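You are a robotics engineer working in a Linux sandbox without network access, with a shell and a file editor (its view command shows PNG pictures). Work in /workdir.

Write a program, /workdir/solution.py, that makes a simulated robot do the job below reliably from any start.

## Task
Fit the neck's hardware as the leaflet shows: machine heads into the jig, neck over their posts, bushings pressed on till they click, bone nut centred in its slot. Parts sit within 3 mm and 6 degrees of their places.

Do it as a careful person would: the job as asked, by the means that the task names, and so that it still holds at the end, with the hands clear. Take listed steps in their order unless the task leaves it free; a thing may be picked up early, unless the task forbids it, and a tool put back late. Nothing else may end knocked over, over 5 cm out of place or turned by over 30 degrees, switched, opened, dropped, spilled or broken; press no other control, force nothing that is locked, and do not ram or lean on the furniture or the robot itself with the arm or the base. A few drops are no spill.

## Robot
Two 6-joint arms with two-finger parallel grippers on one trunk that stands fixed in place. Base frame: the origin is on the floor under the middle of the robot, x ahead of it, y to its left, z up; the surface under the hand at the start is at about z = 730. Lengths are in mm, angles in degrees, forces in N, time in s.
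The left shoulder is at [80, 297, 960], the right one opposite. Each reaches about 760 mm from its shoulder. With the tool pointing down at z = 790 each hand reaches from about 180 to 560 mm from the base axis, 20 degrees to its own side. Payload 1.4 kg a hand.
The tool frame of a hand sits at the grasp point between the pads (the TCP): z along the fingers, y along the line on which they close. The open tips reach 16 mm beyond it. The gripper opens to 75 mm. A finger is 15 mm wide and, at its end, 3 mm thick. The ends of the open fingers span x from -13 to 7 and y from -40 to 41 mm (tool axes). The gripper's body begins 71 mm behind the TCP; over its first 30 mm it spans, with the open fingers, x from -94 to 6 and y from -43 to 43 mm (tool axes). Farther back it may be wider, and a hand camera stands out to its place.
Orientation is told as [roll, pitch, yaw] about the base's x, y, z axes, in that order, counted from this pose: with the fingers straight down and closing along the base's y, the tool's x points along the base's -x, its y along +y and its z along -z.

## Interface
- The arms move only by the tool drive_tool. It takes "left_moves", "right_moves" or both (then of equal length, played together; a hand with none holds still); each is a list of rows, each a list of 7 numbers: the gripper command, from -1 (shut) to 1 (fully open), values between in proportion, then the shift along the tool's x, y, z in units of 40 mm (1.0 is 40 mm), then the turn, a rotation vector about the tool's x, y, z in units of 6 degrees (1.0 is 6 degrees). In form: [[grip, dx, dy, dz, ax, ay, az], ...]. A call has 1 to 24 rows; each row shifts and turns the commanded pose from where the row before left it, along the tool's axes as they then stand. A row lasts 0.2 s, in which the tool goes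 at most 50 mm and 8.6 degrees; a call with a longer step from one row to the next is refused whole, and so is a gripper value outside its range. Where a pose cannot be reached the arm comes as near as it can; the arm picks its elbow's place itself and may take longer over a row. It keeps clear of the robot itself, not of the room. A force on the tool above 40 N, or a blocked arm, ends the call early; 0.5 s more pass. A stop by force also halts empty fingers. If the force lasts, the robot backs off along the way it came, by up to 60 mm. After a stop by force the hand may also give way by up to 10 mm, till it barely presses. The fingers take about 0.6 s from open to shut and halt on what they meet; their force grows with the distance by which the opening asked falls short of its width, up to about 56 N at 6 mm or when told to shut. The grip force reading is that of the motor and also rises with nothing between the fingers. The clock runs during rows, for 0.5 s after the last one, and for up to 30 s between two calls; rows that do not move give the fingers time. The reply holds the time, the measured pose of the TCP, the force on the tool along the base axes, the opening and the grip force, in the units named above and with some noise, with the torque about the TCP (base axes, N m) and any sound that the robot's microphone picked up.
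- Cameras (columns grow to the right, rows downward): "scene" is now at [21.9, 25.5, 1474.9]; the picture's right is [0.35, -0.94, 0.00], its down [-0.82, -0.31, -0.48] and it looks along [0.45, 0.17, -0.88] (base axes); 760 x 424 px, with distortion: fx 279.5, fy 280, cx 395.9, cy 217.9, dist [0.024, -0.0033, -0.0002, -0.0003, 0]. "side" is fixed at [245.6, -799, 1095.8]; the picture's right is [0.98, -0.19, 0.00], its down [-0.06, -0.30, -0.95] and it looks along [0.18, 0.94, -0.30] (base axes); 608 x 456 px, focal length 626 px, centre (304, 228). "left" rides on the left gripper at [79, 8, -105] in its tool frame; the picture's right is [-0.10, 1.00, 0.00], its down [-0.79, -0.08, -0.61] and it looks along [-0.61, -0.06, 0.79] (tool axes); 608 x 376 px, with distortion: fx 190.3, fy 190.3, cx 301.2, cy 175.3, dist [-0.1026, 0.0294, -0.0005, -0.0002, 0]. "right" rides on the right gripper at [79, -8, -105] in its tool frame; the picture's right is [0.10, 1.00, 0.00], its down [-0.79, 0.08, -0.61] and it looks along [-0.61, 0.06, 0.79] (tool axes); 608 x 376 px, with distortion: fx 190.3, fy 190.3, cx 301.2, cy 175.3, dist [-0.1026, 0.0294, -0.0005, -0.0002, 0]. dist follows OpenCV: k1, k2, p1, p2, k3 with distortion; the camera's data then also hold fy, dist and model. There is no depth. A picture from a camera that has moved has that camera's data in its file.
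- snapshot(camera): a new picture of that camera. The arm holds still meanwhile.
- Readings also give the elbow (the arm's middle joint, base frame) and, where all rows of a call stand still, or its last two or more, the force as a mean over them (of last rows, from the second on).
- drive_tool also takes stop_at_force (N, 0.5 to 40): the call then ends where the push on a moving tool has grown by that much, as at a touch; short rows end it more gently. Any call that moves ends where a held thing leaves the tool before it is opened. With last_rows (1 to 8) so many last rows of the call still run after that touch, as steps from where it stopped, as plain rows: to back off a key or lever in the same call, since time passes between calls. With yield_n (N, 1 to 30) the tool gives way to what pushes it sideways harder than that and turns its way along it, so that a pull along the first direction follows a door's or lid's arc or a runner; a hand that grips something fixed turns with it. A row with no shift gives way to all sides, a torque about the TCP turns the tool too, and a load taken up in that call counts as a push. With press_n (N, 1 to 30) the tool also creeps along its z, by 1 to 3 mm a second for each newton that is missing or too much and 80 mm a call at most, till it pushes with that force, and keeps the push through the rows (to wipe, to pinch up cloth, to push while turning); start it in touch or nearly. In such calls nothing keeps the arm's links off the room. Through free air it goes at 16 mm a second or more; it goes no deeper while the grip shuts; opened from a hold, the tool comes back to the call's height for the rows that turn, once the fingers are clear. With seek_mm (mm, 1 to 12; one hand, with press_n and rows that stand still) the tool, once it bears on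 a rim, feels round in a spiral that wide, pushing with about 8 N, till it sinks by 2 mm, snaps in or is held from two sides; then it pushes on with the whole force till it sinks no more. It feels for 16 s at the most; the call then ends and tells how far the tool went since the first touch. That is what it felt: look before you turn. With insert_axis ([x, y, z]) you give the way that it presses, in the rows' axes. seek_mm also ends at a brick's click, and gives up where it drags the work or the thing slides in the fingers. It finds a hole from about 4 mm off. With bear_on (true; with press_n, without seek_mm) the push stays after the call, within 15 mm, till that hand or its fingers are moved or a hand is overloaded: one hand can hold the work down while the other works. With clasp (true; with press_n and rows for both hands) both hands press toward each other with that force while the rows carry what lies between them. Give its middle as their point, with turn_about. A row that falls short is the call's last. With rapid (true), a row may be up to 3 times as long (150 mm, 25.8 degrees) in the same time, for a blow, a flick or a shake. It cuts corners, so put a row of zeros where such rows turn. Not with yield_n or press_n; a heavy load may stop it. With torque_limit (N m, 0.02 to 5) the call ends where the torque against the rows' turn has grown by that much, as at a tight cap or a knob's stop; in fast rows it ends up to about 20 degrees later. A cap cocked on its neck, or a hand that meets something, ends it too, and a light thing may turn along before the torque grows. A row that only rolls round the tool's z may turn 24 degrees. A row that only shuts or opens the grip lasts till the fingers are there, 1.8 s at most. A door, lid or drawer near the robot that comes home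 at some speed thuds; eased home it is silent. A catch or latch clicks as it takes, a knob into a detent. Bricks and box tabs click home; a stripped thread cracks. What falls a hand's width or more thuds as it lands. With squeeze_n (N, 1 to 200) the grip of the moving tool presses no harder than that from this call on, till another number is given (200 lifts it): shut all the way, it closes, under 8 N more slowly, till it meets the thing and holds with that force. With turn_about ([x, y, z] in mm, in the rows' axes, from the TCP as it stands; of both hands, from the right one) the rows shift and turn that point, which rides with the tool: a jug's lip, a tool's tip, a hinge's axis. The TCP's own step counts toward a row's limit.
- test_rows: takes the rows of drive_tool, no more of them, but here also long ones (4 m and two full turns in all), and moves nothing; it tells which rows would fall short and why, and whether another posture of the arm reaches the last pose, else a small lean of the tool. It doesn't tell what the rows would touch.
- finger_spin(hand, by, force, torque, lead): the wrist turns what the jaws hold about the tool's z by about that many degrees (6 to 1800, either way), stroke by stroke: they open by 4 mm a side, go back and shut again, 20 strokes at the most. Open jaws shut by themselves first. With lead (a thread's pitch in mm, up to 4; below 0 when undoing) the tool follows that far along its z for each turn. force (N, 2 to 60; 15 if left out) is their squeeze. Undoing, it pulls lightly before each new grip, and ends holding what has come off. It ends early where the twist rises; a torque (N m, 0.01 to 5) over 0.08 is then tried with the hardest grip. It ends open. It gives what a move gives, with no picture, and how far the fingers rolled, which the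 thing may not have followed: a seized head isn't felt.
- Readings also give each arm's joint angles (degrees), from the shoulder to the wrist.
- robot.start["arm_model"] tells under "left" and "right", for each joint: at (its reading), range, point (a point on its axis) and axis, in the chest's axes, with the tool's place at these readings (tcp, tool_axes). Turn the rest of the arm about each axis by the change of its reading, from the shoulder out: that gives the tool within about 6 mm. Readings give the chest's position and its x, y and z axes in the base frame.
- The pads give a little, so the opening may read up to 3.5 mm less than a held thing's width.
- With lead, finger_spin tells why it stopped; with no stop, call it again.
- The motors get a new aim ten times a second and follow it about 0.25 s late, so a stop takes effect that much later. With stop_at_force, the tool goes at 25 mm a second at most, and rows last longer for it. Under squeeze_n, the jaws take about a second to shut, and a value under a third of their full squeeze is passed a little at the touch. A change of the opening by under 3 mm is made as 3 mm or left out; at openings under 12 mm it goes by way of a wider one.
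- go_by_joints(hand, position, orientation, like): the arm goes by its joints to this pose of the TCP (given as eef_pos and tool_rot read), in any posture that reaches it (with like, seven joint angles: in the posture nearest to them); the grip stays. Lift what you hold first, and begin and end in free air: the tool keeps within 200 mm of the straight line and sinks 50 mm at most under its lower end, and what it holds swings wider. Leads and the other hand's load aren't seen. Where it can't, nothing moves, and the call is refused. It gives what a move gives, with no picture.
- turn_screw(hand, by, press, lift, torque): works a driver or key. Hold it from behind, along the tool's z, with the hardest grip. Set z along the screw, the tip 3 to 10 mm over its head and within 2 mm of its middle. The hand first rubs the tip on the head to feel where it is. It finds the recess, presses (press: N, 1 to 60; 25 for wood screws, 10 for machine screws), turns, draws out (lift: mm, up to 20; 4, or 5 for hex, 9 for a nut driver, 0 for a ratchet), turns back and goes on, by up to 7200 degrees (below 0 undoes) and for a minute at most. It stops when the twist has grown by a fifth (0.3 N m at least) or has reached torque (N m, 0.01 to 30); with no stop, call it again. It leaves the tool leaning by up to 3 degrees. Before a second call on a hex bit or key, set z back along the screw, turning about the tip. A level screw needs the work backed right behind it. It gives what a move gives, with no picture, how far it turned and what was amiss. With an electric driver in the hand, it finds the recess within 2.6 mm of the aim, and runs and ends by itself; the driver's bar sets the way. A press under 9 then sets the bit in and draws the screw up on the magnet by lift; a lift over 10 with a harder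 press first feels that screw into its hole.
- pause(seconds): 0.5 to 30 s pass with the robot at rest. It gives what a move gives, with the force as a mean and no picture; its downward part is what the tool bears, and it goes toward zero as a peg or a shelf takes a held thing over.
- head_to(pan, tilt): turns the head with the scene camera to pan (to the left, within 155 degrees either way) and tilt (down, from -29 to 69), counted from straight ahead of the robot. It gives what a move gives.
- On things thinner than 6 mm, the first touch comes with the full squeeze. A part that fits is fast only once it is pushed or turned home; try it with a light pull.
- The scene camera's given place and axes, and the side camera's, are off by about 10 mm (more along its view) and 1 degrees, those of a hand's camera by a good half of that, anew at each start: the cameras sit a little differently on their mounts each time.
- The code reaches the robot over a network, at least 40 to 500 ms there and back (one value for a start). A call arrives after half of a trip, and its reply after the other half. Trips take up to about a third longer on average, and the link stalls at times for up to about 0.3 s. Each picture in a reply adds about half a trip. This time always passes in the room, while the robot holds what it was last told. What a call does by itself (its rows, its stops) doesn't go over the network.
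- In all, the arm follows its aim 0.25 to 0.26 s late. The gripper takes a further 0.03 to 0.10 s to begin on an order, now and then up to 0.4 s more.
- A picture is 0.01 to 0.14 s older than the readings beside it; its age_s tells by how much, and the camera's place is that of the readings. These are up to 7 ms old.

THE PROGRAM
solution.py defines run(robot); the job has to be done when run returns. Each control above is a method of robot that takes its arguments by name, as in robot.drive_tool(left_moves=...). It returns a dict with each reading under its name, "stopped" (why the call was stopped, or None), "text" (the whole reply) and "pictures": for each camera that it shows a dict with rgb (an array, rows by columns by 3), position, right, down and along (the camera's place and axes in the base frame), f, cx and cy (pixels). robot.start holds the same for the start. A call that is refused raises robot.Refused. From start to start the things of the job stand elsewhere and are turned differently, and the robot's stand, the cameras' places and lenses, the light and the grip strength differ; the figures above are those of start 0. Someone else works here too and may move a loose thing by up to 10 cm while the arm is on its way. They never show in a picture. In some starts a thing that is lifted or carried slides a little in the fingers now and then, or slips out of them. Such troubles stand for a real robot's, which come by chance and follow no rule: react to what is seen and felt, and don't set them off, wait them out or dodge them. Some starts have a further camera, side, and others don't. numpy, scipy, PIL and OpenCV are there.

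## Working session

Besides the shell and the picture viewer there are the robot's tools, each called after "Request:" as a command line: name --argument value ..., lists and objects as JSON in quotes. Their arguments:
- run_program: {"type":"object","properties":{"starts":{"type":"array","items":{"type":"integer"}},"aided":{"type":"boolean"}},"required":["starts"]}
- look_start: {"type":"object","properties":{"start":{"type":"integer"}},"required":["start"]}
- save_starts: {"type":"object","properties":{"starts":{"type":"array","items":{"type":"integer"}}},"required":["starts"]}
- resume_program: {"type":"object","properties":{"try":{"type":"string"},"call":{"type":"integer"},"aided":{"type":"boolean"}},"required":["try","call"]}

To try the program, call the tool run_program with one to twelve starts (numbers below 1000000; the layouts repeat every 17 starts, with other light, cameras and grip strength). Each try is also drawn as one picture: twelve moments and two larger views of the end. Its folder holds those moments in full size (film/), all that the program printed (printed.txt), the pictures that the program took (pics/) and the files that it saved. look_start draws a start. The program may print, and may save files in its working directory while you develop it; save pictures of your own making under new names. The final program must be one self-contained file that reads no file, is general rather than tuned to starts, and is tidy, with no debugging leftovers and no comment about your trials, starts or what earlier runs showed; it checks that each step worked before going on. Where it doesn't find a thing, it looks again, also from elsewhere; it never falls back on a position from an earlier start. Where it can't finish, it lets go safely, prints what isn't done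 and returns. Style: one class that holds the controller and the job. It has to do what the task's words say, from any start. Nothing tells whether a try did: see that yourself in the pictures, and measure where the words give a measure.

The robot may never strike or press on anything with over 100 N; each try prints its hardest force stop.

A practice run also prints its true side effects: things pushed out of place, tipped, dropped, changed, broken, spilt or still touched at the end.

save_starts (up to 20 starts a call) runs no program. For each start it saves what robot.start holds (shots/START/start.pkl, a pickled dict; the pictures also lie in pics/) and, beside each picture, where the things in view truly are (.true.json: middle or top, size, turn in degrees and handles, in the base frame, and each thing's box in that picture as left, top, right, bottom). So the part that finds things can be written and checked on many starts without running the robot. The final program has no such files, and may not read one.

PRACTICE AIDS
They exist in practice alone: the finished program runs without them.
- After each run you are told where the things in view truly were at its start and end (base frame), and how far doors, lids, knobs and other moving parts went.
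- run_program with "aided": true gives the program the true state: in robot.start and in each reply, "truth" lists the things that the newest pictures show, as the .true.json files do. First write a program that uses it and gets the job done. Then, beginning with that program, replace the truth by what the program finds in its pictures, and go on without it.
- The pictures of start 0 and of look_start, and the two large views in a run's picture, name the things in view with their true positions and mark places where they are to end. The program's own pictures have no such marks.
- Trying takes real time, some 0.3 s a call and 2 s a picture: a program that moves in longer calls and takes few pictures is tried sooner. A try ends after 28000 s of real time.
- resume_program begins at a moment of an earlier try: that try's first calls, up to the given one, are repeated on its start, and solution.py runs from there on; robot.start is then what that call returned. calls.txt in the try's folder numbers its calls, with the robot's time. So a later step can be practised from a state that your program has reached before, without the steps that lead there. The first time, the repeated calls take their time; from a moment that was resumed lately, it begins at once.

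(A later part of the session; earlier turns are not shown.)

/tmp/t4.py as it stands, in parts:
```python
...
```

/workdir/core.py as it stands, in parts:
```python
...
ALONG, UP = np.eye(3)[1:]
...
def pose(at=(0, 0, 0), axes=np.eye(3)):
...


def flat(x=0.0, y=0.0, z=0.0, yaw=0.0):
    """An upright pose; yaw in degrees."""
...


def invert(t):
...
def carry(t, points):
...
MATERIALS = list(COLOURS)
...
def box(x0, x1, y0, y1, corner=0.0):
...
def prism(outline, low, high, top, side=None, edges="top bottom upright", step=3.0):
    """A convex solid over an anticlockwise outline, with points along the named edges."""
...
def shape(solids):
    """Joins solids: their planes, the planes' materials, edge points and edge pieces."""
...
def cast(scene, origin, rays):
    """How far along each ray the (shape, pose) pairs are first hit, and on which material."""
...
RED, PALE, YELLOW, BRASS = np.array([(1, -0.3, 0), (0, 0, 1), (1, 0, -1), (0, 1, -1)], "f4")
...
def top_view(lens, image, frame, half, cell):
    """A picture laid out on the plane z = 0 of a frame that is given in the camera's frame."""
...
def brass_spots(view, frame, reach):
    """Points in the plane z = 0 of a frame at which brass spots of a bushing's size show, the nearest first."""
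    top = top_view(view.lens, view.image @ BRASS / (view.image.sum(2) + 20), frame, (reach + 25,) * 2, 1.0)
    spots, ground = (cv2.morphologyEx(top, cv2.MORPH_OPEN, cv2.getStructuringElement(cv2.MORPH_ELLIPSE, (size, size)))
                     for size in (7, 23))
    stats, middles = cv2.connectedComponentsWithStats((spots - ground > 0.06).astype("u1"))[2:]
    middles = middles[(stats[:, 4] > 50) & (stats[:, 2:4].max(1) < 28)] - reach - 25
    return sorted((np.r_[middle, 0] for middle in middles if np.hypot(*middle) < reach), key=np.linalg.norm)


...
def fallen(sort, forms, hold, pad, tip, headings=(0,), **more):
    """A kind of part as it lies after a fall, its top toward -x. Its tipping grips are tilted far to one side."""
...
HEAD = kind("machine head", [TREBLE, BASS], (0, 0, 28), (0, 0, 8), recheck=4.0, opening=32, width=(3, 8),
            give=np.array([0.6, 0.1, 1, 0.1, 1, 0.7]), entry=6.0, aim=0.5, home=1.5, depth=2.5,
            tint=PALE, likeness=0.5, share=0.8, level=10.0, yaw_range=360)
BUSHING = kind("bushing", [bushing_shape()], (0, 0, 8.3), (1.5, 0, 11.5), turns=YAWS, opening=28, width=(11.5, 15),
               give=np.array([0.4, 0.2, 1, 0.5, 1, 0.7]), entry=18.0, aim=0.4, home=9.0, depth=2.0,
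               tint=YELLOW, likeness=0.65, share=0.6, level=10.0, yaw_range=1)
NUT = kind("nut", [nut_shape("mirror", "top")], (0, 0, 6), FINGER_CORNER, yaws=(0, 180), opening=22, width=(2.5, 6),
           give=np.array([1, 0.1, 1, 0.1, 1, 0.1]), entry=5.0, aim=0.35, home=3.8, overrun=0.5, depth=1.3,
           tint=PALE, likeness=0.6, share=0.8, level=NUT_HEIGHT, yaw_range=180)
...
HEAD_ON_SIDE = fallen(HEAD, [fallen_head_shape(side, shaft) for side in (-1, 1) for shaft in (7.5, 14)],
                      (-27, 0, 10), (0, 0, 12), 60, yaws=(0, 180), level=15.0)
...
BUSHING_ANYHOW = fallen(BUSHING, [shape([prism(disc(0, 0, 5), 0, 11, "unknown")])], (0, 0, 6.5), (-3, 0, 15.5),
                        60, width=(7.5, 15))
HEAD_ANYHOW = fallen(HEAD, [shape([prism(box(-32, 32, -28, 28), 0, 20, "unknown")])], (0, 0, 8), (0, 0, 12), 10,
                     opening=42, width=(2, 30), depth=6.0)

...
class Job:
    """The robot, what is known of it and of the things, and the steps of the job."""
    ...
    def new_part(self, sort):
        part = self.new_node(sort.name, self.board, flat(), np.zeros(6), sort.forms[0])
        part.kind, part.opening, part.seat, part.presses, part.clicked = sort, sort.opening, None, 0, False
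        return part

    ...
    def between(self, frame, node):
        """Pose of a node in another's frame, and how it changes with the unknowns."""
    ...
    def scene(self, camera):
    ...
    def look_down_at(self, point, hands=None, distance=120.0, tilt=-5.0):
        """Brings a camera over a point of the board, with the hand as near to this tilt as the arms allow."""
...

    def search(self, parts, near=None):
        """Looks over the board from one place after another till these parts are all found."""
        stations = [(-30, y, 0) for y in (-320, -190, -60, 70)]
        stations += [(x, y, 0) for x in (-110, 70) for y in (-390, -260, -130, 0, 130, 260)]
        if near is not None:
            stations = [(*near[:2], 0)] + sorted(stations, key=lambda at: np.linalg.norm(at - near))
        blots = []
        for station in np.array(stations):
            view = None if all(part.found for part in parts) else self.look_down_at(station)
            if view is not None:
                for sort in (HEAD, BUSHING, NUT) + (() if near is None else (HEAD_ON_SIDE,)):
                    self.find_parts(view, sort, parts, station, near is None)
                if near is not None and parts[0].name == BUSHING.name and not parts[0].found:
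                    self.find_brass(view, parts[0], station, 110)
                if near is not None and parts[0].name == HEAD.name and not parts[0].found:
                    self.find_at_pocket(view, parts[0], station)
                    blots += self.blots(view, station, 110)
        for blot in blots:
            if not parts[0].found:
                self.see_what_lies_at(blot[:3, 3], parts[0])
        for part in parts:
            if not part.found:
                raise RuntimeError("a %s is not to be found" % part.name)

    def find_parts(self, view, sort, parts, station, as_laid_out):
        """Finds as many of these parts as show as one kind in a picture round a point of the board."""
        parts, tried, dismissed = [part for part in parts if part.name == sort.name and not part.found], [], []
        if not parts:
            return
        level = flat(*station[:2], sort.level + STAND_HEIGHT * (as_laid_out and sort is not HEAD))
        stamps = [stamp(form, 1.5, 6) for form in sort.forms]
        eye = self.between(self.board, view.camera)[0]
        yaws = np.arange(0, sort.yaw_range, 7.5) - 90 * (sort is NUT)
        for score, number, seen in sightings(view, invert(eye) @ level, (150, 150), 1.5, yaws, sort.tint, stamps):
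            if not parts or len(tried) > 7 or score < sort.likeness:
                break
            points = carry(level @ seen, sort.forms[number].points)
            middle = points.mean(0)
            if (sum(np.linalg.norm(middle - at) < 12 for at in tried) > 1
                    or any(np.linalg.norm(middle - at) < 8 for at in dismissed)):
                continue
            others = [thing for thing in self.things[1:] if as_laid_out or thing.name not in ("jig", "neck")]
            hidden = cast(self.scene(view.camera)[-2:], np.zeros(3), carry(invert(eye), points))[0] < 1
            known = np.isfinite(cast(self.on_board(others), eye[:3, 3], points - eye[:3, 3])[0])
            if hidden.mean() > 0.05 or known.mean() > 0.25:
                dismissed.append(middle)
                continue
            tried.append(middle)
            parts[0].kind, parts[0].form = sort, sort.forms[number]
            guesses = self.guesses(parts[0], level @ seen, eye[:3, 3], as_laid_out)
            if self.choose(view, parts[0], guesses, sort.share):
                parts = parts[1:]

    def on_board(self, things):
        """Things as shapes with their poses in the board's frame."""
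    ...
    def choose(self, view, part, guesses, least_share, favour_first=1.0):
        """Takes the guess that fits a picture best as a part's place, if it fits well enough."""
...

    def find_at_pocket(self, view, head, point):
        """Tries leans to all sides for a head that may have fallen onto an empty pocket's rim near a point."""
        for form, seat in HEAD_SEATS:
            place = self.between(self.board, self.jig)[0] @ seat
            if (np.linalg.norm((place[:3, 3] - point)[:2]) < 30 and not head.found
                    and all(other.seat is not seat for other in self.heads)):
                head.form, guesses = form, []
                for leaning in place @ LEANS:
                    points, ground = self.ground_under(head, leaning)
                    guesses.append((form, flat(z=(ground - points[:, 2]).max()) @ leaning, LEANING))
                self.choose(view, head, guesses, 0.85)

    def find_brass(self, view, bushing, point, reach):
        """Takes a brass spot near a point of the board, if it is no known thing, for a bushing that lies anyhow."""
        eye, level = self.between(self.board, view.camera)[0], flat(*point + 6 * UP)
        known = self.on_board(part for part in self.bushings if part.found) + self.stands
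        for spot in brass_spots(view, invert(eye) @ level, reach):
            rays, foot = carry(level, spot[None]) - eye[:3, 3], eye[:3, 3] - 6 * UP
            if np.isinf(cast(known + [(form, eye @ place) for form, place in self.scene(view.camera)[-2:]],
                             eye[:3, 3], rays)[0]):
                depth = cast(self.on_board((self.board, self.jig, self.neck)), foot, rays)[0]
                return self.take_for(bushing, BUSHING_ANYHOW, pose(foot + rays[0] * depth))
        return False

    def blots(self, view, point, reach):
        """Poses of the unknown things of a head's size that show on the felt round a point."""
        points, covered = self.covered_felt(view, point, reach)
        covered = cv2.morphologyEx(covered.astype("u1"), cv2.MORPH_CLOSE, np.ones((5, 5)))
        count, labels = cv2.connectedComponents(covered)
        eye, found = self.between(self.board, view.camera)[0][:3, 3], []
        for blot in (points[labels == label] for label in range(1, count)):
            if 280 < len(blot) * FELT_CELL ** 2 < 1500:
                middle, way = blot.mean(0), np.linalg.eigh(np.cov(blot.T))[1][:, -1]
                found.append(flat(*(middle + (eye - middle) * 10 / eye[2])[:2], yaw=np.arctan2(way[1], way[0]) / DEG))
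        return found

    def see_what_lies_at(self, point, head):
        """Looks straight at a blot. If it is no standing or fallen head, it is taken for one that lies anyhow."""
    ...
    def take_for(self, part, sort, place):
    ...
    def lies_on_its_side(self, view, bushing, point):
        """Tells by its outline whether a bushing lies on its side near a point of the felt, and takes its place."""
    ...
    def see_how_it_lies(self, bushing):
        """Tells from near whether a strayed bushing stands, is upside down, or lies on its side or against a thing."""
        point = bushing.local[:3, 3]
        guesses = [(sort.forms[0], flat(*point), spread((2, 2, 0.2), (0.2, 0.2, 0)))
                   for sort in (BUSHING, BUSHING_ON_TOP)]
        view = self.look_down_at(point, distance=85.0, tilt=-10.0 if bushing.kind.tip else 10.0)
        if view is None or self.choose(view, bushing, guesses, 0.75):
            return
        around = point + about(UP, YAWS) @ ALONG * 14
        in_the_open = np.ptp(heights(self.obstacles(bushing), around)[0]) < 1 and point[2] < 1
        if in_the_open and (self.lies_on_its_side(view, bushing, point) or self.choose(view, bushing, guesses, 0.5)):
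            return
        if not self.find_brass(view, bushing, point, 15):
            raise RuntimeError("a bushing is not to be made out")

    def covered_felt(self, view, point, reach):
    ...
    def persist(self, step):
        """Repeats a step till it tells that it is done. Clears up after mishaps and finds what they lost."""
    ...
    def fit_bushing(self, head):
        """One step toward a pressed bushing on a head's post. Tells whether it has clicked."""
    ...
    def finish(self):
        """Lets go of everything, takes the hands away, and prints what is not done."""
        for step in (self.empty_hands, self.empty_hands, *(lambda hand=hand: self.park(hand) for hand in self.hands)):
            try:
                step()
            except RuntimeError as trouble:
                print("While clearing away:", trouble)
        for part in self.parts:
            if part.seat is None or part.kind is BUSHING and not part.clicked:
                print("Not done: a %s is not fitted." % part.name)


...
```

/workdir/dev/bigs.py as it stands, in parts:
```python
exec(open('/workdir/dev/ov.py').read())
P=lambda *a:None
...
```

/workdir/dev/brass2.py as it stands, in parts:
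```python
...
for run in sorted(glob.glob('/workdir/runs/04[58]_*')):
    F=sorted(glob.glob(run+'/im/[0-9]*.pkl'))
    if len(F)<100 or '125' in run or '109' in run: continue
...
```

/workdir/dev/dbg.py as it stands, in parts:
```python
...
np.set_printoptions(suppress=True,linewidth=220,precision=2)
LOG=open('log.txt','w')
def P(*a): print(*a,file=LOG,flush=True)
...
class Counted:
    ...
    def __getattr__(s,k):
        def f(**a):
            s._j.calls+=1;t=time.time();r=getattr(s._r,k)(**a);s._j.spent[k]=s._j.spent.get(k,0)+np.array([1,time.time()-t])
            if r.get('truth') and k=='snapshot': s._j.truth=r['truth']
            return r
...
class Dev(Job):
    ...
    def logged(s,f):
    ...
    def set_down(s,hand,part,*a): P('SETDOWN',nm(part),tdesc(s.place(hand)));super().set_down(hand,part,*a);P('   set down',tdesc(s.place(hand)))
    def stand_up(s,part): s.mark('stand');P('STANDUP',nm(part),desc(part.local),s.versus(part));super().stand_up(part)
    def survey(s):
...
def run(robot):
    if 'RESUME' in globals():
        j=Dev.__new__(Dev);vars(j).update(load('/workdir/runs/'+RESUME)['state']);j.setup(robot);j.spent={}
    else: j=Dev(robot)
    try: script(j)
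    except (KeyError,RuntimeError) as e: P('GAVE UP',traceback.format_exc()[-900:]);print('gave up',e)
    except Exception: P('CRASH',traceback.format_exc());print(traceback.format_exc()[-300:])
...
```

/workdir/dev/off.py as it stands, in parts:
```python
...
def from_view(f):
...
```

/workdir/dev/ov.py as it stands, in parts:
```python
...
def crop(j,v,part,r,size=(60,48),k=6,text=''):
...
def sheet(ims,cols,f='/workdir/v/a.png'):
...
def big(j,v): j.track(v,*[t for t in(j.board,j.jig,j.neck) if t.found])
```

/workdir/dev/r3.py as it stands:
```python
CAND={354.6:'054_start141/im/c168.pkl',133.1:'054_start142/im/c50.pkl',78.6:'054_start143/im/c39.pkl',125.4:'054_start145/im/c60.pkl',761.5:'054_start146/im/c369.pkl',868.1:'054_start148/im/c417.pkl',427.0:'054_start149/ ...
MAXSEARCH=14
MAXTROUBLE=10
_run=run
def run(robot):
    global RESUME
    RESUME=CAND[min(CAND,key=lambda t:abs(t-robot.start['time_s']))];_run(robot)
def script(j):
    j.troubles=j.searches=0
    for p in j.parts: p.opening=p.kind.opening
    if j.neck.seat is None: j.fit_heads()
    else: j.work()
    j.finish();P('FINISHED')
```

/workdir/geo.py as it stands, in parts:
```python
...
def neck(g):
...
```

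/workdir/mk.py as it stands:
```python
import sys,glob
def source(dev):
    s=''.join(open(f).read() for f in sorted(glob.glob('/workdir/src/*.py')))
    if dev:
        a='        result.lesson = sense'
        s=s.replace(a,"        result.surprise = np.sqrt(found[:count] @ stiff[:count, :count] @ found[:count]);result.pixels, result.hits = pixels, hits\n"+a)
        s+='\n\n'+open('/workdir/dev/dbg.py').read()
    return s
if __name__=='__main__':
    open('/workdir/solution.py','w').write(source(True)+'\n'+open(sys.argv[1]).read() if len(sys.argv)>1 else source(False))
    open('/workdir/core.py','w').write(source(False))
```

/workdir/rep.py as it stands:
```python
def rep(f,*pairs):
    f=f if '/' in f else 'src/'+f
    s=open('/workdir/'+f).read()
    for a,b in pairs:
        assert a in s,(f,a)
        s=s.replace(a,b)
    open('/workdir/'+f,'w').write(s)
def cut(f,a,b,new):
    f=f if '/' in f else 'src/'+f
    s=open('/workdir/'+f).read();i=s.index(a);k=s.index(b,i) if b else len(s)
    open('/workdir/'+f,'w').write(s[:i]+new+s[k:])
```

```bash
cd /workdir && cat > /tmp/e.py <<'EOF'
import sys;sys.path.insert(0,'/workdir')
from rep import *
f='src/f_find.py'
cut(f,"    def search(","    def find_parts(",'''    def search(self, parts, near=None):
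        """Looks over the board from one place after another, then at another slant, till these parts are found."""
        stations = [(-30, y, 0) for y in (-320, -190, -60, 70)]
        stations += [(x, y, 0) for x in (-110, 70) for y in (-390, -260, -130, 0, 130, 260)]
        if near is not None:
            stations = [(*near[:2], 0)] + sorted(stations, key=lambda at: np.linalg.norm(at - near))
        for tilt in (-5.0, 15.0):
            for station in np.array(stations):
                view = self.look_down_at(station, tilt=tilt)
                if view is None:
                    continue
                for sort in (HEAD, BUSHING, NUT) + (() if near is None else (HEAD_ON_SIDE,)):
                    self.find_parts(view, sort, parts, station, near is None)
                if near is not None and not parts[0].found:
                    self.find_fallen(view, parts[0], station)
                if all(part.found for part in parts):
                    return
        raise LookupError("a %s is not to be found" % next(part.name for part in parts if not part.found))

''')
rep(f,("""    def find_at_pocket(""",'''    def find_fallen(self, view, part, point):
        """Seeks a part that matches none of its shapes: a bushing by its brass, a head at a pocket or as a blot."""
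        if part.name == BUSHING.name:
            self.find_brass(view, part, point, 110)
        elif part.name == HEAD.name:
            self.find_at_pocket(view, part, point)
            for blot in self.blots(view, point, 110):
                if not part.found:
                    self.see_what_lies_at(blot[:3, 3], part)

    def find_at_pocket('''))
rep('src/c_kinds.py',('''HEAD_ANYHOW = fallen(HEAD, [shape([prism(box(-32, 32, -28, 28), 0, 20, "unknown")])], (0, 0, 8), (0, 0, 12), 10,
                     opening=42, width=(2, 30), depth=6.0)''','''HEAD_ANYHOW = fallen(HEAD, [shape([prism(box(x, x + 32, y, y + 28), 0, 20, "unknown")
                                   for x in (-32, 0) for y in (-28, 0)])],
                     (0, 0, 8), (0, 0, 12), 10, opening=42, width=(2, 30), depth=6.0)'''))
rep('src/h_job.py',("""    except RuntimeError as trouble:
        print("Giving up""","""    except (RuntimeError, LookupError) as trouble:
        print("Giving up"""))
rep('dev/dbg.py',("""            s._j.calls+=1;t=time.time();""","""            if time.time()-T0>globals().get('MAXREAL',900): raise KeyError('out of real time')
            s._j.calls+=1;t=time.time();"""),("LOG=open('log.txt','w')","LOG=open('log.txt','w');T0=time.time()"),("except (KeyError,RuntimeError) as e","except (LookupError,RuntimeError) as e"))
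EOF
python /tmp/e.py; sed -i 's/^MAXTROUBLE=10/MAXTROUBLE=8\nMAXREAL=420/' dev/r3.py; python mk.py dev/r3.py; awk 'length>120' core.py
cat > dev/blot2.py <<'EOF'
exec(open('/workdir/dev/ov.py').read())
P=lambda *a:None
ims=[];cnt=0;ims2=[]
for run in sorted(glob.glob('/workdir/runs/053_*'))[int(sys.argv[1])::2]:
    F=sorted(glob.glob(run+'/im/[0-9]*.pkl'))
    if len(F)<100: continue
    for f in F[8::3]:
        j,v=from_view(f[14:])
        if v.camera.parent is None or any(p.parent in j.hands for p in j.parts) or not all(p.found for p in j.parts): continue
        h=j.between(j.board,v.camera.parent)[0]
        if h[2,3]<75: continue
        big(j,v);b=j.new_part(BUSHING);cnt+=1;st=carry(h,(0,0,h[2,3]))*[1,1,0]
        for bl in j.blots(v,st,110):
            b.local=bl;ims.append(crop(j,v,b,None,(80,64),3,'H'+f[18:-4].replace('/im','')))
        if j.find_brass(v,b,st,110): ims.append(crop(j,v,b,None,(80,64),3,'B'+f[18:-4].replace('/im','')+' %.0f'%b.local[2,3]))
print(cnt,len(ims))
if ims: sheet(ims[:24],6,'/workdir/v/b%s.png'%sys.argv[1])
EOF
rm -f v/b0.png v/b1.png; (timeout 250 python dev/blot2.py 0 & timeout 250 python dev/blot2.py 1; wait)
```

```text
89 13
<string>:700: RuntimeWarning: invalid value encountered in matmul
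<string>:717: RuntimeWarning: invalid value encountered in matmul
bash: 18148 Segmentation fault         timeout 250 python dev/blot2.py 1
```

View /workdir/v/b0.png

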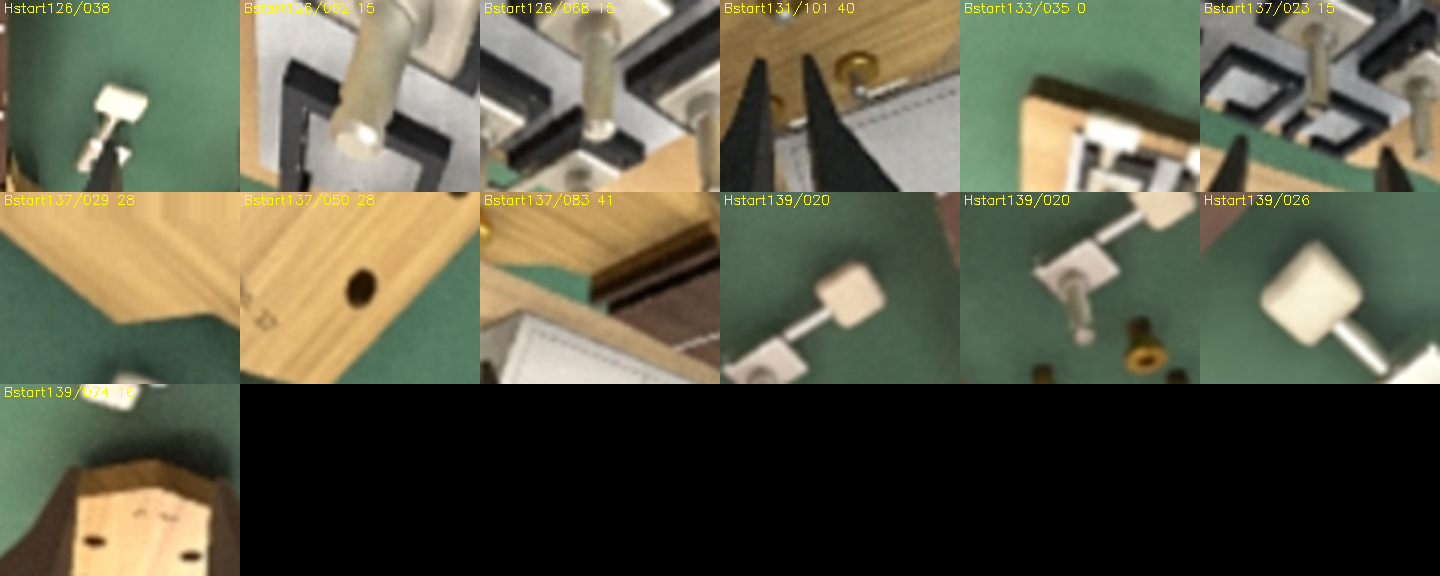

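```bash
cd /workdir && grep -n "def board_shape" -A12 src/b_shapes.py; grep -n "def cast" -A32 src/b_shapes.py; grep -n "def heights" -A10 src/b_shapes.py
```

```text
82:def board_shape():
83-    x, y = BOARD_HALF
84-    return shape([prism(box(-x - 20, 3000, -3000, 3000), -30, -BOARD_THICKNESS, "table", edges=""),
85-                  prism(box(-x, x, -y, y), -BOARD_THICKNESS, 0, "felt", "ply side", "top", 8)])
86-
87-
88-def jig_shape():
89-    """Origin under the middle of the pockets, y toward the heel."""
90-    solids = [prism(box(-48, 48, -75, 75, 3), 0, 12, "ply", "ply side", "top bottom", 5),
91-              prism(box(-36, 36, 70, 572), 0, 12, "ply", "ply side", "top bottom", 8),
92-              prism(box(-39, 39, -56, 56), 12, POCKET_FLOOR, "steel", edges="top", step=4),
93-              prism(box(-29, 29, 493.5, 553.5), 12, 26, "cork", "cork side", step=4)]
94-    near, far, half, wall = 11.55, 34.35, 10.4, 3.7
188:def cast(scene, origin, rays):
189-    """How far along each ray the (shape, pose) pairs are first hit, and on which material."""
190-    depth, material = np.full(len(rays), np.inf), np.zeros(len(rays), int)
191-    for form, place in scene:
192-        start, way = carry(invert(place), origin), rays @ place[:3, :3]
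193-        way[np.abs(way) < 1e-9] = 1e-9
194-        ends = (np.array([form.corners.min(0), form.corners.max(0)])[:, None] - start) / way
195-        near = np.flatnonzero(ends.min(0).max(1) < np.minimum(ends.max(0).min(1), depth))
196-        if not len(near):
197-            continue
198-        slope = (way[near] @ form.planes[:, :3].T).astype("f4")
199-        slope[np.abs(slope) < 1e-7] = 1e-7
200-        reach = (form.planes[:, 3] - form.planes[:, :3] @ start).astype("f4") / slope
201-        inward = np.where(slope < 0, reach, -np.inf)
202-        enter = np.maximum.reduceat(inward, form.first, 1)
203-        leave = np.minimum.reduceat(np.where(slope > 0, reach, np.inf), form.first, 1)
204-        first = np.where((enter < leave) & (enter > 0), enter, np.inf).min(1)
205-        hit = first < depth[near]
206-        depth[near[hit]] = first[hit]
207-        material[near[hit]] = form.materials[np.abs(inward[hit] - first[hit, None]).argmin(1)]
208-    return depth, material
209-
210-
211-def distance(form, points):
212-    """Lower bound of each point's distance from a shape; below zero inside."""
213-    outside = points.astype("f4") @ form.planes[:, :3].T.astype("f4") - form.planes[:, 3].astype("f4")
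214-    return np.maximum.reduceat(outside, form.first, -1).min(-1)
215-
216-
217-def grid_of(x, y):
218-    return np.stack(np.broadcast_arrays(x, y[:, None], 0.0), -1)
219-
220-
221:def heights(scene, points):
222-    """Height and material of a scene's top, over or under each point."""
223-    eye = UP * 20000
224-    depth, material = cast(scene, eye, (points.reshape(-1, 3) * [1, 1, 0] - eye) / eye[2])
225-    return (eye[2] - depth).reshape(points.shape[:-1]), material.reshape(points.shape[:-1])
226-
227-
```

```bash
cd /workdir && cat > /tmp/t8.py <<'EOF'
exec(open('/workdir/dev/ov.py').read())
P=lambda *a:None
def stats(j,v,point,reach=110):
    eye,level=j.between(j.board,v.camera)[0],flat(*point+6*UP);frame=invert(eye)@level
    top=top_view(v.lens,v.image@BRASS/(v.image.sum(2)+20),frame,(reach+25,)*2,1.0)
    rgb=top_view(v.lens,v.image,frame,(reach+25,)*2,1.0)
    spots,ground=(cv2.morphologyEx(top,cv2.MORPH_OPEN,cv2.getStructuringElement(cv2.MORPH_ELLIPSE,(s,s))) for s in (7,23))
    n,lab,st,mid=cv2.connectedComponentsWithStats((spots-ground>0.06).astype('u1'))
    known=j.on_board(p for p in j.bushings if p.found)+j.stands;out=[]
    for i in range(1,n):
        m=mid[i]-reach-25
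        if st[i,4]>50 and st[i,2:4].max()<28 and np.hypot(*m)<reach:
            rays,foot=carry(level,np.r_[m,0][None])-eye[:3,3],eye[:3,3]-6*UP
            if np.isinf(cast(known+[(f,eye@p) for f,p in j.scene(v.camera)[-2:]],eye[:3,3],rays)[0]):
                d,mat=cast(j.on_board(t for t in j.things),foot,rays);k=lab==i
                p=foot+rays[0]*d[0];c=rgb[k].mean(0)
                out.append('%s %s area %d con %.3f lvl %.3f rgb %s (r-g)/(g-b) %.2f'%(p.round(),MATERIALS[mat[0]],st[i,4],(spots-ground)[k].mean(),spots[k].mean(),c.round(),(c[0]-c[1])/(c[1]-c[2])))
    return out
print('TRUE')
for f in ['054_start146/im/098','054_start148/im/100','054_start148/im/101','054_start149/im/065','054_start149/im/067','048_start125/im/104','048_start125/im/105','054_start147/im/086']:
    j,v=from_view(f+'.pkl');big(j,v);h=j.between(j.board,v.camera.parent)[0];st=carry(h,(0,0,h[2,3]))*[1,1,0]
    for o in stats(j,v,st): print(f,o)
print('FALSE')
for run in sorted(glob.glob('/workdir/runs/053_*'))[int(sys.argv[1])::2]:
    F=sorted(glob.glob(run+'/im/[0-9]*.pkl'))
    for f in F[60::2]:
        j,v=from_view(f[14:])
        if j.neck.seat is None or v.camera.parent is None or any(p.parent in j.hands for p in j.parts) or not all(p.found for p in j.parts): continue
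        h=j.between(j.board,v.camera.parent)[0]
        if h[2,3]<70: continue
        big(j,v);st=carry(h,(0,0,h[2,3]))*[1,1,0]
        for o in stats(j,v,st): print(f[18:-4],o)
EOF
(timeout 200 python /tmp/t8.py 0 > /tmp/o0 2>&1 & timeout 200 python /tmp/t8.py 1 > /tmp/o1 2>&1; wait); cat /tmp/o0; sed -n '/FALSE/,$p' /tmp/o1
```

```text
TRUE
054_start146/im/098 [ 113. -193.   40.] maple area 179 con 0.084 lvl 0.213 rgb [147. 103.  36.] (r-g)/(g-b) 0.66
054_start148/im/100 [ 119. -268.   40.] maple area 157 con 0.101 lvl 0.219 rgb [98. 68. 21.] (r-g)/(g-b) 0.65
054_start148/im/101 [ 120. -267.   40.] maple area 210 con 0.088 lvl 0.208 rgb [123.  86.  31.] (r-g)/(g-b) 0.67
054_start149/im/065 [  59. -174.   40.] maple area 285 con 0.100 lvl 0.228 rgb [119.  80.  23.] (r-g)/(g-b) 0.69
054_start149/im/067 [  58. -173.   40.] maple area 243 con 0.096 lvl 0.226 rgb [116.  78.  22.] (r-g)/(g-b) 0.68
048_start125/im/104 [53. 43.  0.] felt area 187 con 0.098 lvl 0.179 rgb [89. 72. 29.] (r-g)/(g-b) 0.41
048_start125/im/105 [53. 43.  0.] felt area 211 con 0.099 lvl 0.186 rgb [86. 69. 28.] (r-g)/(g-b) 0.42
FALSE
start137/im/084 [  92. -215.   44.] brass top area 79 con 0.064 lvl 0.199 rgb [121.  90.  35.] (r-g)/(g-b) 0.58
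FALSE
start132/im/084 [-77. -18.   0.] felt area 125 con 0.076 lvl 0.143 rgb [101.  93.  49.] (r-g)/(g-b) 0.19
start134/im/128 [  37. -151.   38.] maple side area 82 con 0.067 lvl 0.118 rgb [112.  94.  57.] (r-g)/(g-b) 0.49
start136/im/070 [ 123. -246.   44.] brass top area 60 con 0.070 lvl 0.129 rgb [140. 108.  63.] (r-g)/(g-b) 0.71
start138/im/084 [  82. -163.   41.] maple side area 58 con 0.075 lvl 0.152 rgb [38. 23.  9.] (r-g)/(g-b) 1.06
start138/im/104 [  15. -278.   12.] ply area 55 con 0.065 lvl 0.068 rgb [158. 129.  98.] (r-g)/(g-b) 0.91
```

```bash
cd /workdir && cat > /tmp/e.py <<'EOF'
import sys;sys.path.insert(0,'/workdir')
from rep import *
f='src/f_find.py'
cut(f,"    def find_brass(","    def blots(",'''    def find_brass(self, view, bushing, point, reach):
        """Takes a brass spot near a point of the board, if it is no known thing, for a bushing that lies anyhow."""
        eye, level = self.between(self.board, view.camera)[0], flat(*point + 6 * UP)
        ground, foot = self.on_board((self.board, self.jig, self.neck)), eye[:3, 3] - 6 * UP
        known = self.on_board(part for part in self.parts if part.found and part is not self.neck) + self.stands
        known += [(form, eye @ place) for form, place in self.scene(view.camera)[-2:]]
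        for spot in brass_spots(view, invert(eye) @ level, reach):
            rays = carry(level, spot[None]) - eye[:3, 3]
            if cast(ground, eye[:3, 3], rays)[0] < cast(known, eye[:3, 3], rays)[0]:
                depth = min(cast(ground, foot, rays)[0][0], 1.4)
                return self.take_for(bushing, BUSHING_ANYHOW, pose(foot + rays[0] * depth))
        return False

''')
rep('src/c_image.py',("stats[:, 4] > 50","stats[:, 4] > 100"))
EOF
python /tmp/e.py; python mk.py dev/r3.py; awk 'length>120' core.py; python /tmp/t4.py | tail -16;  rm -f v/b0.png v/b1.png; (timeout 250 python dev/blot2.py 0 & timeout 250 python dev/blot2.py 1; wait); python -c "
import cv2,numpy as np
cv2.imwrite('/workdir/v/a.png',np.vstack([cv2.imread('/workdir/v/b%d.png'%i) for i in (0,1)]))"
```

```text
146 98 [ 120. -207.    0.] true [ 114. -190.   46.] True [112.3 -192.5 40.1 y0.0 l0.0]
146 99 [  70. -261.   -0.] true [ 114. -190.   46.] False [117.9 -207.7 79.7 y-14.0 l0.2]
146 100 [  71. -130.   -0.] true [ 114. -190.   46.] False [117.9 -207.7 79.7 y-14.0 l0.2]
146 101 [ -31. -190.   -0.] true [ 114. -190.   46.] False [117.9 -207.6 79.7 y-14.0 l0.2]
146 102 [ -31. -321.   -0.] true [ 114. -190.   46.] False [117.9 -207.6 79.7 y-14.0 l0.2]
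146 103 [  72. -391.    0.] true [ 114. -190.   46.] False [117.9 -207.6 79.7 y-14.0 l0.2]
148 100 [ 119. -279.    0.] true [ 122. -267.   46.] True [119.3 -267.5 40.2 y0.0 l0.0]
148 101 [  68. -260.   -0.] true [ 122. -267.   46.] True [120.1 -267.4 40.2 y0.0 l0.0]
148 102 [  69. -394.   -0.] true [ 122. -267.   46.] False [117.6 -279.8 76.6 y-44.4 l0.4]
148 103 [ -29. -319.    0.] true [ 122. -267.   46.] False [117.5 -279.8 76.6 y-44.4 l0.4]
148 104 [  69. -130.    0.] true [ 122. -267.   46.] False [117.5 -279.8 76.6 y-44.4 l0.4]
149 65 [  96. -202.    0.] true [  62. -171.   45.] True [59.0 -173.5 40.1 y0.0 l0.0]
149 66 [  71. -260.    0.] true [  62. -171.   45.] False [93.2 -203.4 82.5 y-31.9 l0.8]
149 67 [  73. -126.    0.] true [  62. -171.   45.] True [58.6 -173.0 40.1 y0.0 l0.0]
149 68 [ -31. -189.   -0.] true [  62. -171.   45.] False [-3.6 -29.7 8.0 y0.0 l0.0]
149 69 [ -33. -322.    0.] true [  62. -171.   45.] False [-3.6 -29.7 8.0 y0.0 l0.0]
75 2
89 8
```

View /workdir/v/a.png

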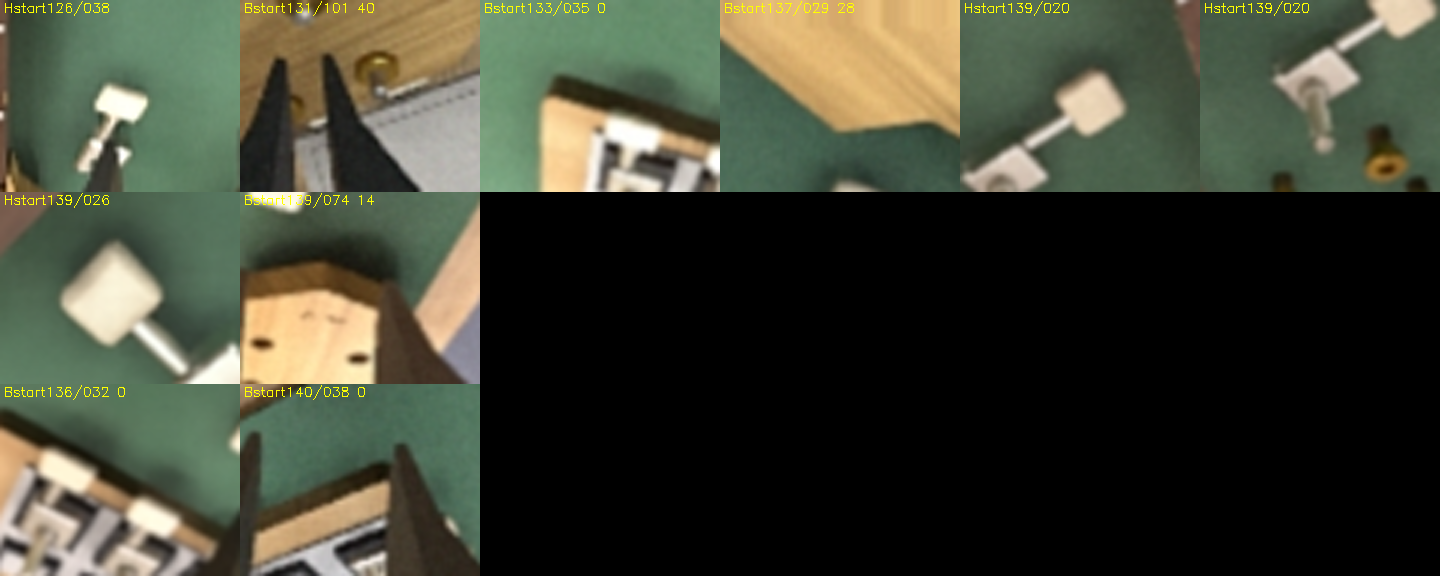

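```bash
cd /workdir && cat > /tmp/e.py <<'EOF'
import sys;sys.path.insert(0,'/workdir')
from rep import *
f='src/f_find.py'
cut(f,"    def find_fallen(","    def find_at_pocket(",'''    def find_fallen(self, view, part, point):
        """Allows that a strayed part has fallen: seeks a bushing by its brass, a head at a pocket or as a blot."""
        if part.name == BUSHING.name and (part.found or self.find_brass(view, part, point, 110)):
            self.see_how_it_lies(part)
        elif part.name == HEAD.name and not part.found:
            self.find_at_pocket(view, part, point)
            for blot in self.blots(view, point, 110):
                if not part.found:
                    self.see_what_lies_at(blot[:3, 3], part)

''')
rep(f,("if near is not None and not parts[0].found:","if near is not None:"),
("""                if part.name == BUSHING.name:
                    self.see_how_it_lies(part)
                part.opening""","""                part.opening"""),
("""        if in_the_open and (self.lies_on_its_side(view, bushing, point) or self.choose(view, bushing, guesses, 0.5)):
            return
        if not self.find_brass(view, bushing, point, 15):
            raise RuntimeError("a bushing is not to be made out")
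""","""        if in_the_open and (self.lies_on_its_side(view, bushing, point) or self.choose(view, bushing, guesses, 0.5)):
            return
        self.find_brass(view, bushing, point, 15)
"""))
EOF
python /tmp/e.py; sed -i 's/^MAXREAL=420/MAXREAL=300/' dev/r3.py; python - <<'EOF'
s=open('/workdir/dev/r3.py').read()
s=s[:s.index("    if j.neck.seat is None")]+"""    j.persist(lambda:True);P('RECOVERED')
    odd=[p for p in j.heads+j.bushings if p.seat is None and getattr(p,'dropped',0)]
    if j.neck.seat is None: j.persist(j.fit_head)
    else:
        head=[h for h in sorted(j.heads,key=lambda h:-h.local[0,3]) if not any(b.parent is h and b.clicked for b in j.bushings)][0]
        j.persist(lambda:j.fit_bushing(head))
    P('FINISHED')
"""
open('/workdir/dev/r3.py','w').write(s)
EOF
python mk.py dev/r3.py; awk 'length>120' core.py
```

```text
(no output)
```

Request:
resume_program --try "054_start145" --call 60 --aided true

```text
start 145: the program ran to its end; ended at 452 s after 156 calls; force stops 0; side effects: neck head is still touched; picture: runs/056_start145/film.png
truly, at the start (base frame, mm): maple guitar neck middle [276.0, 97.0, 765.0], turned -90.0 degrees; treble machine head middle [370.0, 27.0, 757.0], turned -86.0 degrees; treble machine head middle [370.0, -24.0, 757.0], turned -95.0 degrees; treble machine head middle [370.0, -79.0, 757.0], turned -88.0 degrees; bass machine head middle [375.0, -135.0, 757.0], turned 138.0 degrees; bass machine head middle [280.0, -285.0, 753.0], turned 172.0 degrees; bass machine head middle [357.0, -235.0, 757.0], turned -74.0 degrees; bone string nut middle [373.0, 220.0, 752.0], turned -90.0 degrees; brass bushing middle [352.0, 162.0, 752.0], turned 90.0 degrees; brass bushing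 middle [352.0, 122.0, 752.0], turned 90.0 degrees; brass bushing middle [352.0, 82.0, 752.0], turned 90.0 degrees; brass bushing middle [394.0, 162.0, 752.0], turned 90.0 degrees; brass bushing middle [394.0, 122.0, 752.0], turned 90.0 degrees; brass bushing middle [394.0, 82.0, 752.0], turned 90.0 degrees; green job board middle [394.0, 100.0, 741.0], turned -90.0 degrees; headstock jig middle [490.0, 106.0, 758.0], turned -90.0 degrees
truly, at the end (base frame, mm): maple guitar neck middle [276.0, 97.0, 765.0], turned -90.0 degrees; treble machine head middle [356.0, 411.0, 757.0], turned -165.0 degrees; treble machine head middle [457.0, -145.0, 783.0], turned -90.0 degrees; treble machine head middle [454.0, -109.0, 772.0], turned -89.0 degrees; bass machine head middle [375.0, -135.0, 757.0], turned 138.0 degrees; bass machine head middle [280.0, -286.0, 753.0], turned 172.0 degrees; bass machine head middle [357.0, -235.0, 757.0], turned -74.0 degrees; bone string nut middle [373.0, 220.0, 752.0], turned -90.0 degrees; brass bushing middle [352.0, 162.0, 752.0], turned 90.0 degrees; brass bushing middle [352.0, 122.0, 752.0], turned 90.0 degrees; brass bushing middle [352.0, 82.0, 752.0], turned 90.0 degrees; brass bushing middle [394.0, 162.0, 752.0], turned 90.0 degrees; brass bushing middle [394.0, 122.0, 752.0], turned 90.0 degrees; brass bushing middle [394.0, 82.0, 752.0], turned 90.0 degrees; headstock jig middle [491.0, 105.0, 758.0], turned -90.0 degrees; green job board middle [394.0, 100.0, 741.0], turned -90.0 degrees
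gave up 'out of real time'
```

Request:
resume_program --try "054_start149" --call 236 --aided true

```text
start 149: the program ran to its end; ended at 474 s after 27 calls; force stops 0; side effects: neck bush is still touched; picture: runs/057_start149/film.png
truly, at the start (base frame, mm): maple guitar neck middle [376.0, 97.0, 765.0], turned -90.0 degrees; treble machine head middle [470.0, 27.0, 757.0], turned -86.0 degrees; treble machine head middle [470.0, -24.0, 757.0], turned -95.0 degrees; treble machine head middle [470.0, -79.0, 757.0], turned -88.0 degrees; bass machine head middle [470.0, -130.0, 757.0], turned -86.0 degrees; bass machine head middle [473.0, -196.0, 757.0], turned -128.0 degrees; bass machine head middle [394.0, -270.0, 757.0], turned 144.0 degrees; bone string nut middle [473.0, 220.0, 752.0], turned -90.0 degrees; brass bushing middle [452.0, 162.0, 752.0], turned 90.0 degrees; brass bushing middle [452.0, 122.0, 752.0], turned 90.0 degrees; brass bushing middle [452.0, 82.0, 752.0], turned 90.0 degrees; brass bushing middle [494.0, 162.0, 752.0], turned 90.0 degrees; brass bushing middle [494.0, 122.0, 752.0], turned 90.0 degrees; brass bushing middle [494.0, 82.0, 752.0], turned 90.0 degrees; green job board middle [494.0, 100.0, 741.0], turned -90.0 degrees
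truly, at the end (base frame, mm): maple guitar neck middle [574.0, 96.0, 777.0], turned -93.0 degrees; treble machine head middle [524.0, -182.0, 772.0], turned -92.0 degrees; treble machine head middle [528.0, -108.0, 772.0], turned -92.0 degrees; treble machine head middle [526.0, -145.0, 772.0], turned -92.0 degrees; bass machine head middle [602.0, -111.0, 772.0], turned -93.0 degrees; bass machine head middle [600.0, -148.0, 772.0], turned -93.0 degrees; bass machine head middle [598.0, -185.0, 772.0], turned -92.0 degrees; bone string nut middle [473.0, 220.0, 752.0], turned -90.0 degrees; brass bushing middle [452.0, 162.0, 752.0], turned 90.0 degrees; brass bushing middle [452.0, 122.0, 752.0], turned 90.0 degrees; brass bushing middle [452.0, 82.0, 752.0], turned 90.0 degrees; brass bushing middle [494.0, 162.0, 752.0], turned 90.0 degrees; brass bushing middle [494.0, 122.0, 752.0], turned 90.0 degrees; brass bushing middle [369.0, -227.0, 776.0], turned -70.0 degrees; yellow power plug middle [593.0, -449.0, 736.0], turned 92.0 degrees; white power plug middle [632.0, -414.0, 736.0], turned 91.0 degrees
gave up 'out of real time'
```

```bash
cd /workdir; for r in runs/056_* runs/057_*; do echo == $r; grep -E "PLAN|TROUBLE|STANDUP|SETDOWN|SEARCH|choose.*True|bare|brass|blot|outline|GAVE|fingers 0|release|!!|RECOVERED|FINISHED" $r/log.txt | cut -c1-170 | head -50; done
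```

```text
== runs/056_start145
   release treb13 on boar5 [72.7 -238.1 61.8 y180.0 l0.2] w 0.0
SEARCH [  72.69 -238.11   61.8 ]
   blots [31.0 -156.9 0.0 y-173.5 l0.0]
   blots [30.7 -157.3 0.0 y-171.3 l0.0]
STANDUP bass13/any [30.7 -157.3 0.0 y-171.3 l0.0] err [-17.4  -7.7  10.5] true treb [426.0, -50.0, 747.0] y118.0 l120
PLAN bass13/any [439.2 -52.5 739.4 y-171.0 l0.0] left from [435.8 -50.1 758.7 y-36 t20] to boar5 [372.6 358.5 758.7 y15 t20] cpu 2.4
STANDUP bass13/any [30.7 -157.3 0.0 y-171.3 l0.0] err [-17.4  -7.7  10.5] true treb [426.0, -50.0, 747.0] y117.0 l121
PLAN bass13/any [439.4 -52.6 739.0 y-170.9 l0.0] left from [436.1 -50.2 758.3 y-36 t20] to boar5 [372.3 358.2 758.3 y15 t20] cpu 2.0
STANDUP bass13/any [30.7 -157.3 0.0 y-171.3 l0.0] err [-19.4  -9.7  10.5] true treb [428.0, -48.0, 747.0] y112.0 l121
PLAN bass13/any [439.4 -52.7 738.8 y-170.9 l0.0] left from [436.1 -50.3 758.1 y-36 t20] to boar5 [372.1 358.1 758.1 y15 t20] cpu 2.0
    fingers 0 -> 10.1
   bare True
   release bass13/any on boar5 [-27.5 253.8 2.7 y-119.9 l0.6] w 9.8
SEARCH [-27.51 253.78   0.  ]
   choose bass13/side True [-1.4 255.3 0.0 y-74.5 l0.0] err [ 21.9 -28.7   6.5] true treb [373.0, 368.0, 751.0] y145.0 l90
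STANDUP bass13/side [-1.4 255.3 0.0 y-74.5 l0.0] err [ 21.9 -28.7   6.5] true treb [373.0, 368.0, 751.0] y145.0 l90
    fingers 0 -> 4.7
SETDOWN bass13/side [394.1 391.1 781.6 y106 t-15]
   bare True
   release bass13/side on boar5 [-20.1 300.0 -1.1 y-165.4 l59.7] w 4.7
SEARCH [-20.05 299.96  -0.26]
   choose treb13 True [-31.8 296.7 0.0 y104.7 l0.0] err [0.2 0.7 0.5] true treb [356.0, 411.0, 757.0] y-165.0 l0
RECOVERED
PLAN treb12 [398.2 -17.4 738.8 y175.2 l0.0] right from [396.3 -18.2 774.5 y25 t15] to jig6 [481.5 -137.6 789.3 y31 t15] cpu 1.1
    fingers 0 -> 4.7
GAVE UP nt)*[0,0,0,1,1,1]
== runs/057_start149
   release bush20 on boar5 [92.8 -203.0 82.5 y-31.8 l0.8] w 0.0
SEARCH [  92.83 -202.96   82.47]
   brass bush20/any True [59.6 -173.1 40.1 y0.0 l0.0] err [-2.4 -2.1  0.1] true bras [556.0, -71.0, 784.0] y-71.0 l180
   choose bush20/top True [62.1 -171.7 40.1 y-0.0 l0.0] err [ 0.1 -0.7  0.1] true bras [556.0, -71.0, 784.0] y-71.0 l180
STANDUP bush20/top [62.1 -171.7 40.1 y-0.0 l0.0] err [ 0.1 -0.7  0.1] true bras [556.0, -71.0, 784.0] y-71.0 l180
    fingers 0 -> 8.2
SETDOWN bush20/top [567.7 -51.8 819.9 y77 t40]
   bare True
GAVE UP    ~~~~~~~~~~~~~~^^^^^^^^^^^^^^^^^^
```

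```bash
cd /workdir && awk '/^STANDUP/{n++} n==1' runs/056_start145/log.txt | grep -vE "^    (match)" | cut -c1-170 | head -50; python - <<'EOF'
import sys;sys.path.insert(0,'/workdir')
from rep import *
rep('dev/dbg.py',("def run(robot):\n","def run(robot):\n    global T0;T0=time.time()\n"),
("super().stand_up(part)","s.logged(lambda:Job.stand_up(s,part))"))
EOF
python mk.py dev/r3.py
```

```text
STANDUP bass13/any [30.7 -157.3 0.0 y-171.3 l0.0] err [-17.4  -7.7  10.5] true treb [426.0, -50.0, 747.0] y118.0 l120
MARK carry call=70 t=165.1
PLAN bass13/any [439.2 -52.5 739.4 y-171.0 l0.0] left from [435.8 -50.1 758.7 y-36 t20] to boar5 [372.6 358.5 758.7 y15 t20] cpu 2.4
    moved 17 short [-0.3  -0.15  0.03 -0.21 -0.04 -0.07] [ 0.1 -1.6  0.4] F [0.2, 0.5, -0.5]
    moved 24 short [ 0.08  0.09 -0.25  0.33  0.44 -0.16] [0.2 0.7 0.2] F [-0.5, 1.1, -0.5]
VIEW 19 left t=199.7 call=76 cpu=50 [435.7 -50.8 813.6 y-36 t20]
      bass13/any True [30.7 -157.3 0.0 y-171.3 l0.0] err [-17.4  -7.7  10.5] true treb [426.0, -50.0, 747.0] y118.0 l120
    moved 5 short [ 0.08  0.42 -0.58  0.29  0.41  0.23] [ 0.7 -0.2 -1.1] F [0.2, -0.2, 0.1]
VIEW 20 left t=204.2 call=79 cpu=51 [440.4 -54.7 777.8 y-36 t22]
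      bass13/any True [30.7 -157.3 -0.0 y-171.3 l0.0] err [-17.4  -7.7  10.5] true treb [426.0, -50.0, 747.0] y118.0 l120
    trim 2.2 -> [-0.22 -0.5 ] yaw 0.35 3 kicks [1.4 1.2 1.2 1.2 1.4 1.2]
    moved 7 short [-0.03  0.92  0.11 -0.08 -0.09 -0.01] [-2.5  2.3 -8.6] F [-2.5, 1.7, 1.9]
    moved 4 short [-0.    0.86  0.19 -0.11  0.   -0.  ] [-2.6  2.4 -8.4] F [-2.2, 2.2, 2.6]
    moved 2 short [ 0.07 -0.76  1.24 -0.31  0.15  0.12] [-2.5  1.8  0.9] F [0.8, -1.4, -0.3]
VIEW 21 left t=215.4 call=86 cpu=52 [443.5 -56.5 775.4 y-36 t22]
      bass13/any True [30.7 -157.3 -0.0 y-171.3 l0.0] err [-17.4  -7.7  10.5] true treb [426.0, -50.0, 747.0] y118.0 l120
    trim 4.0 -> [-0.05 -0.72] yaw 0.16 1 kicks [1.4 1.2 1.2 1.  1.4 1.2]
    moved 6 short [ 0.04  0.87  0.17 -0.05 -0.12  0.01] [-3.2  1.9 -8.5] F [-2.3, 1.6, 2.4]
    moved 4 short [ 0.01  0.79  0.35 -0.23 -0.    0.  ] [-2.7  2.4 -8.5] F [-2.6, 2.9, 2.2]
    moved 2 short [ 0.09 -0.28  1.26 -0.79  0.13  0.16] [-2.4  1.4 -3.1] F [1.5, -2.3, 0.1]
VIEW 22 left t=224.2 call=91 cpu=53 [443.4 -56.2 779.5 y-36 t22]
      bass13/any True [30.7 -157.3 0.0 y-171.3 l0.0] err [-17.4  -7.7  10.5] true treb [426.0, -50.0, 747.0] y118.0 l121
    trim 1.8 -> [-0.16 -0.25] yaw 0.17 4 kicks [1.4 1.1 1.2 1.7 1.4 1.2]
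    moved 8 short [-0.03  0.92  0.39 -0.33 -0.09  0.08] [-2.9  2.6 -9.7] F [-3.4, 2.6, 2.8]
    moved 4 short [ 0.    0.87  0.48 -0.41 -0.01  0.  ] [-2.9  2.6 -9.7] F [-2.9, 3.3, 3.0]
    moved 2 short [ 0.06 -0.35  0.82 -0.25  0.09  0.06] [-2.   1.3 -0.8] F [0.9, -0.9, -0.1]
VIEW 23 left t=237.0 call=99 cpu=54 [442.9 -56.1 777.1 y-36 t22]
      bass13/any True [30.7 -157.3 0.0 y-171.3 l0.0] err [-17.4  -7.7  10.5] true treb [426.0, -50.0, 747.0] y117.0 l121
    trim 2.0 -> [-0.37 -0.42] yaw 0.10 1 kicks [1.4 1.1 1.2 1.5 1.4 1.2]
    moved 8 short [-0.02  1.01  0.38 -0.31 -0.09  0.1 ] [ -3.3   2.8 -10.5] F [-2.1, 2.4, 4.2]
    moved 4 short [ 0.04  0.93  0.5  -0.42 -0.02 -0.  ] [ -3.3   2.5 -10.3] F [-1.5, 1.9, 5.0]
MARK stand call=102 t=244.3
```

```bash
cd /workdir && sed -i 's/width=(2, 30), depth=6.0/width=(2, 30), depth=12.0/' src/c_kinds.py && python mk.py dev/r3.py
```

```text
(no output)
```

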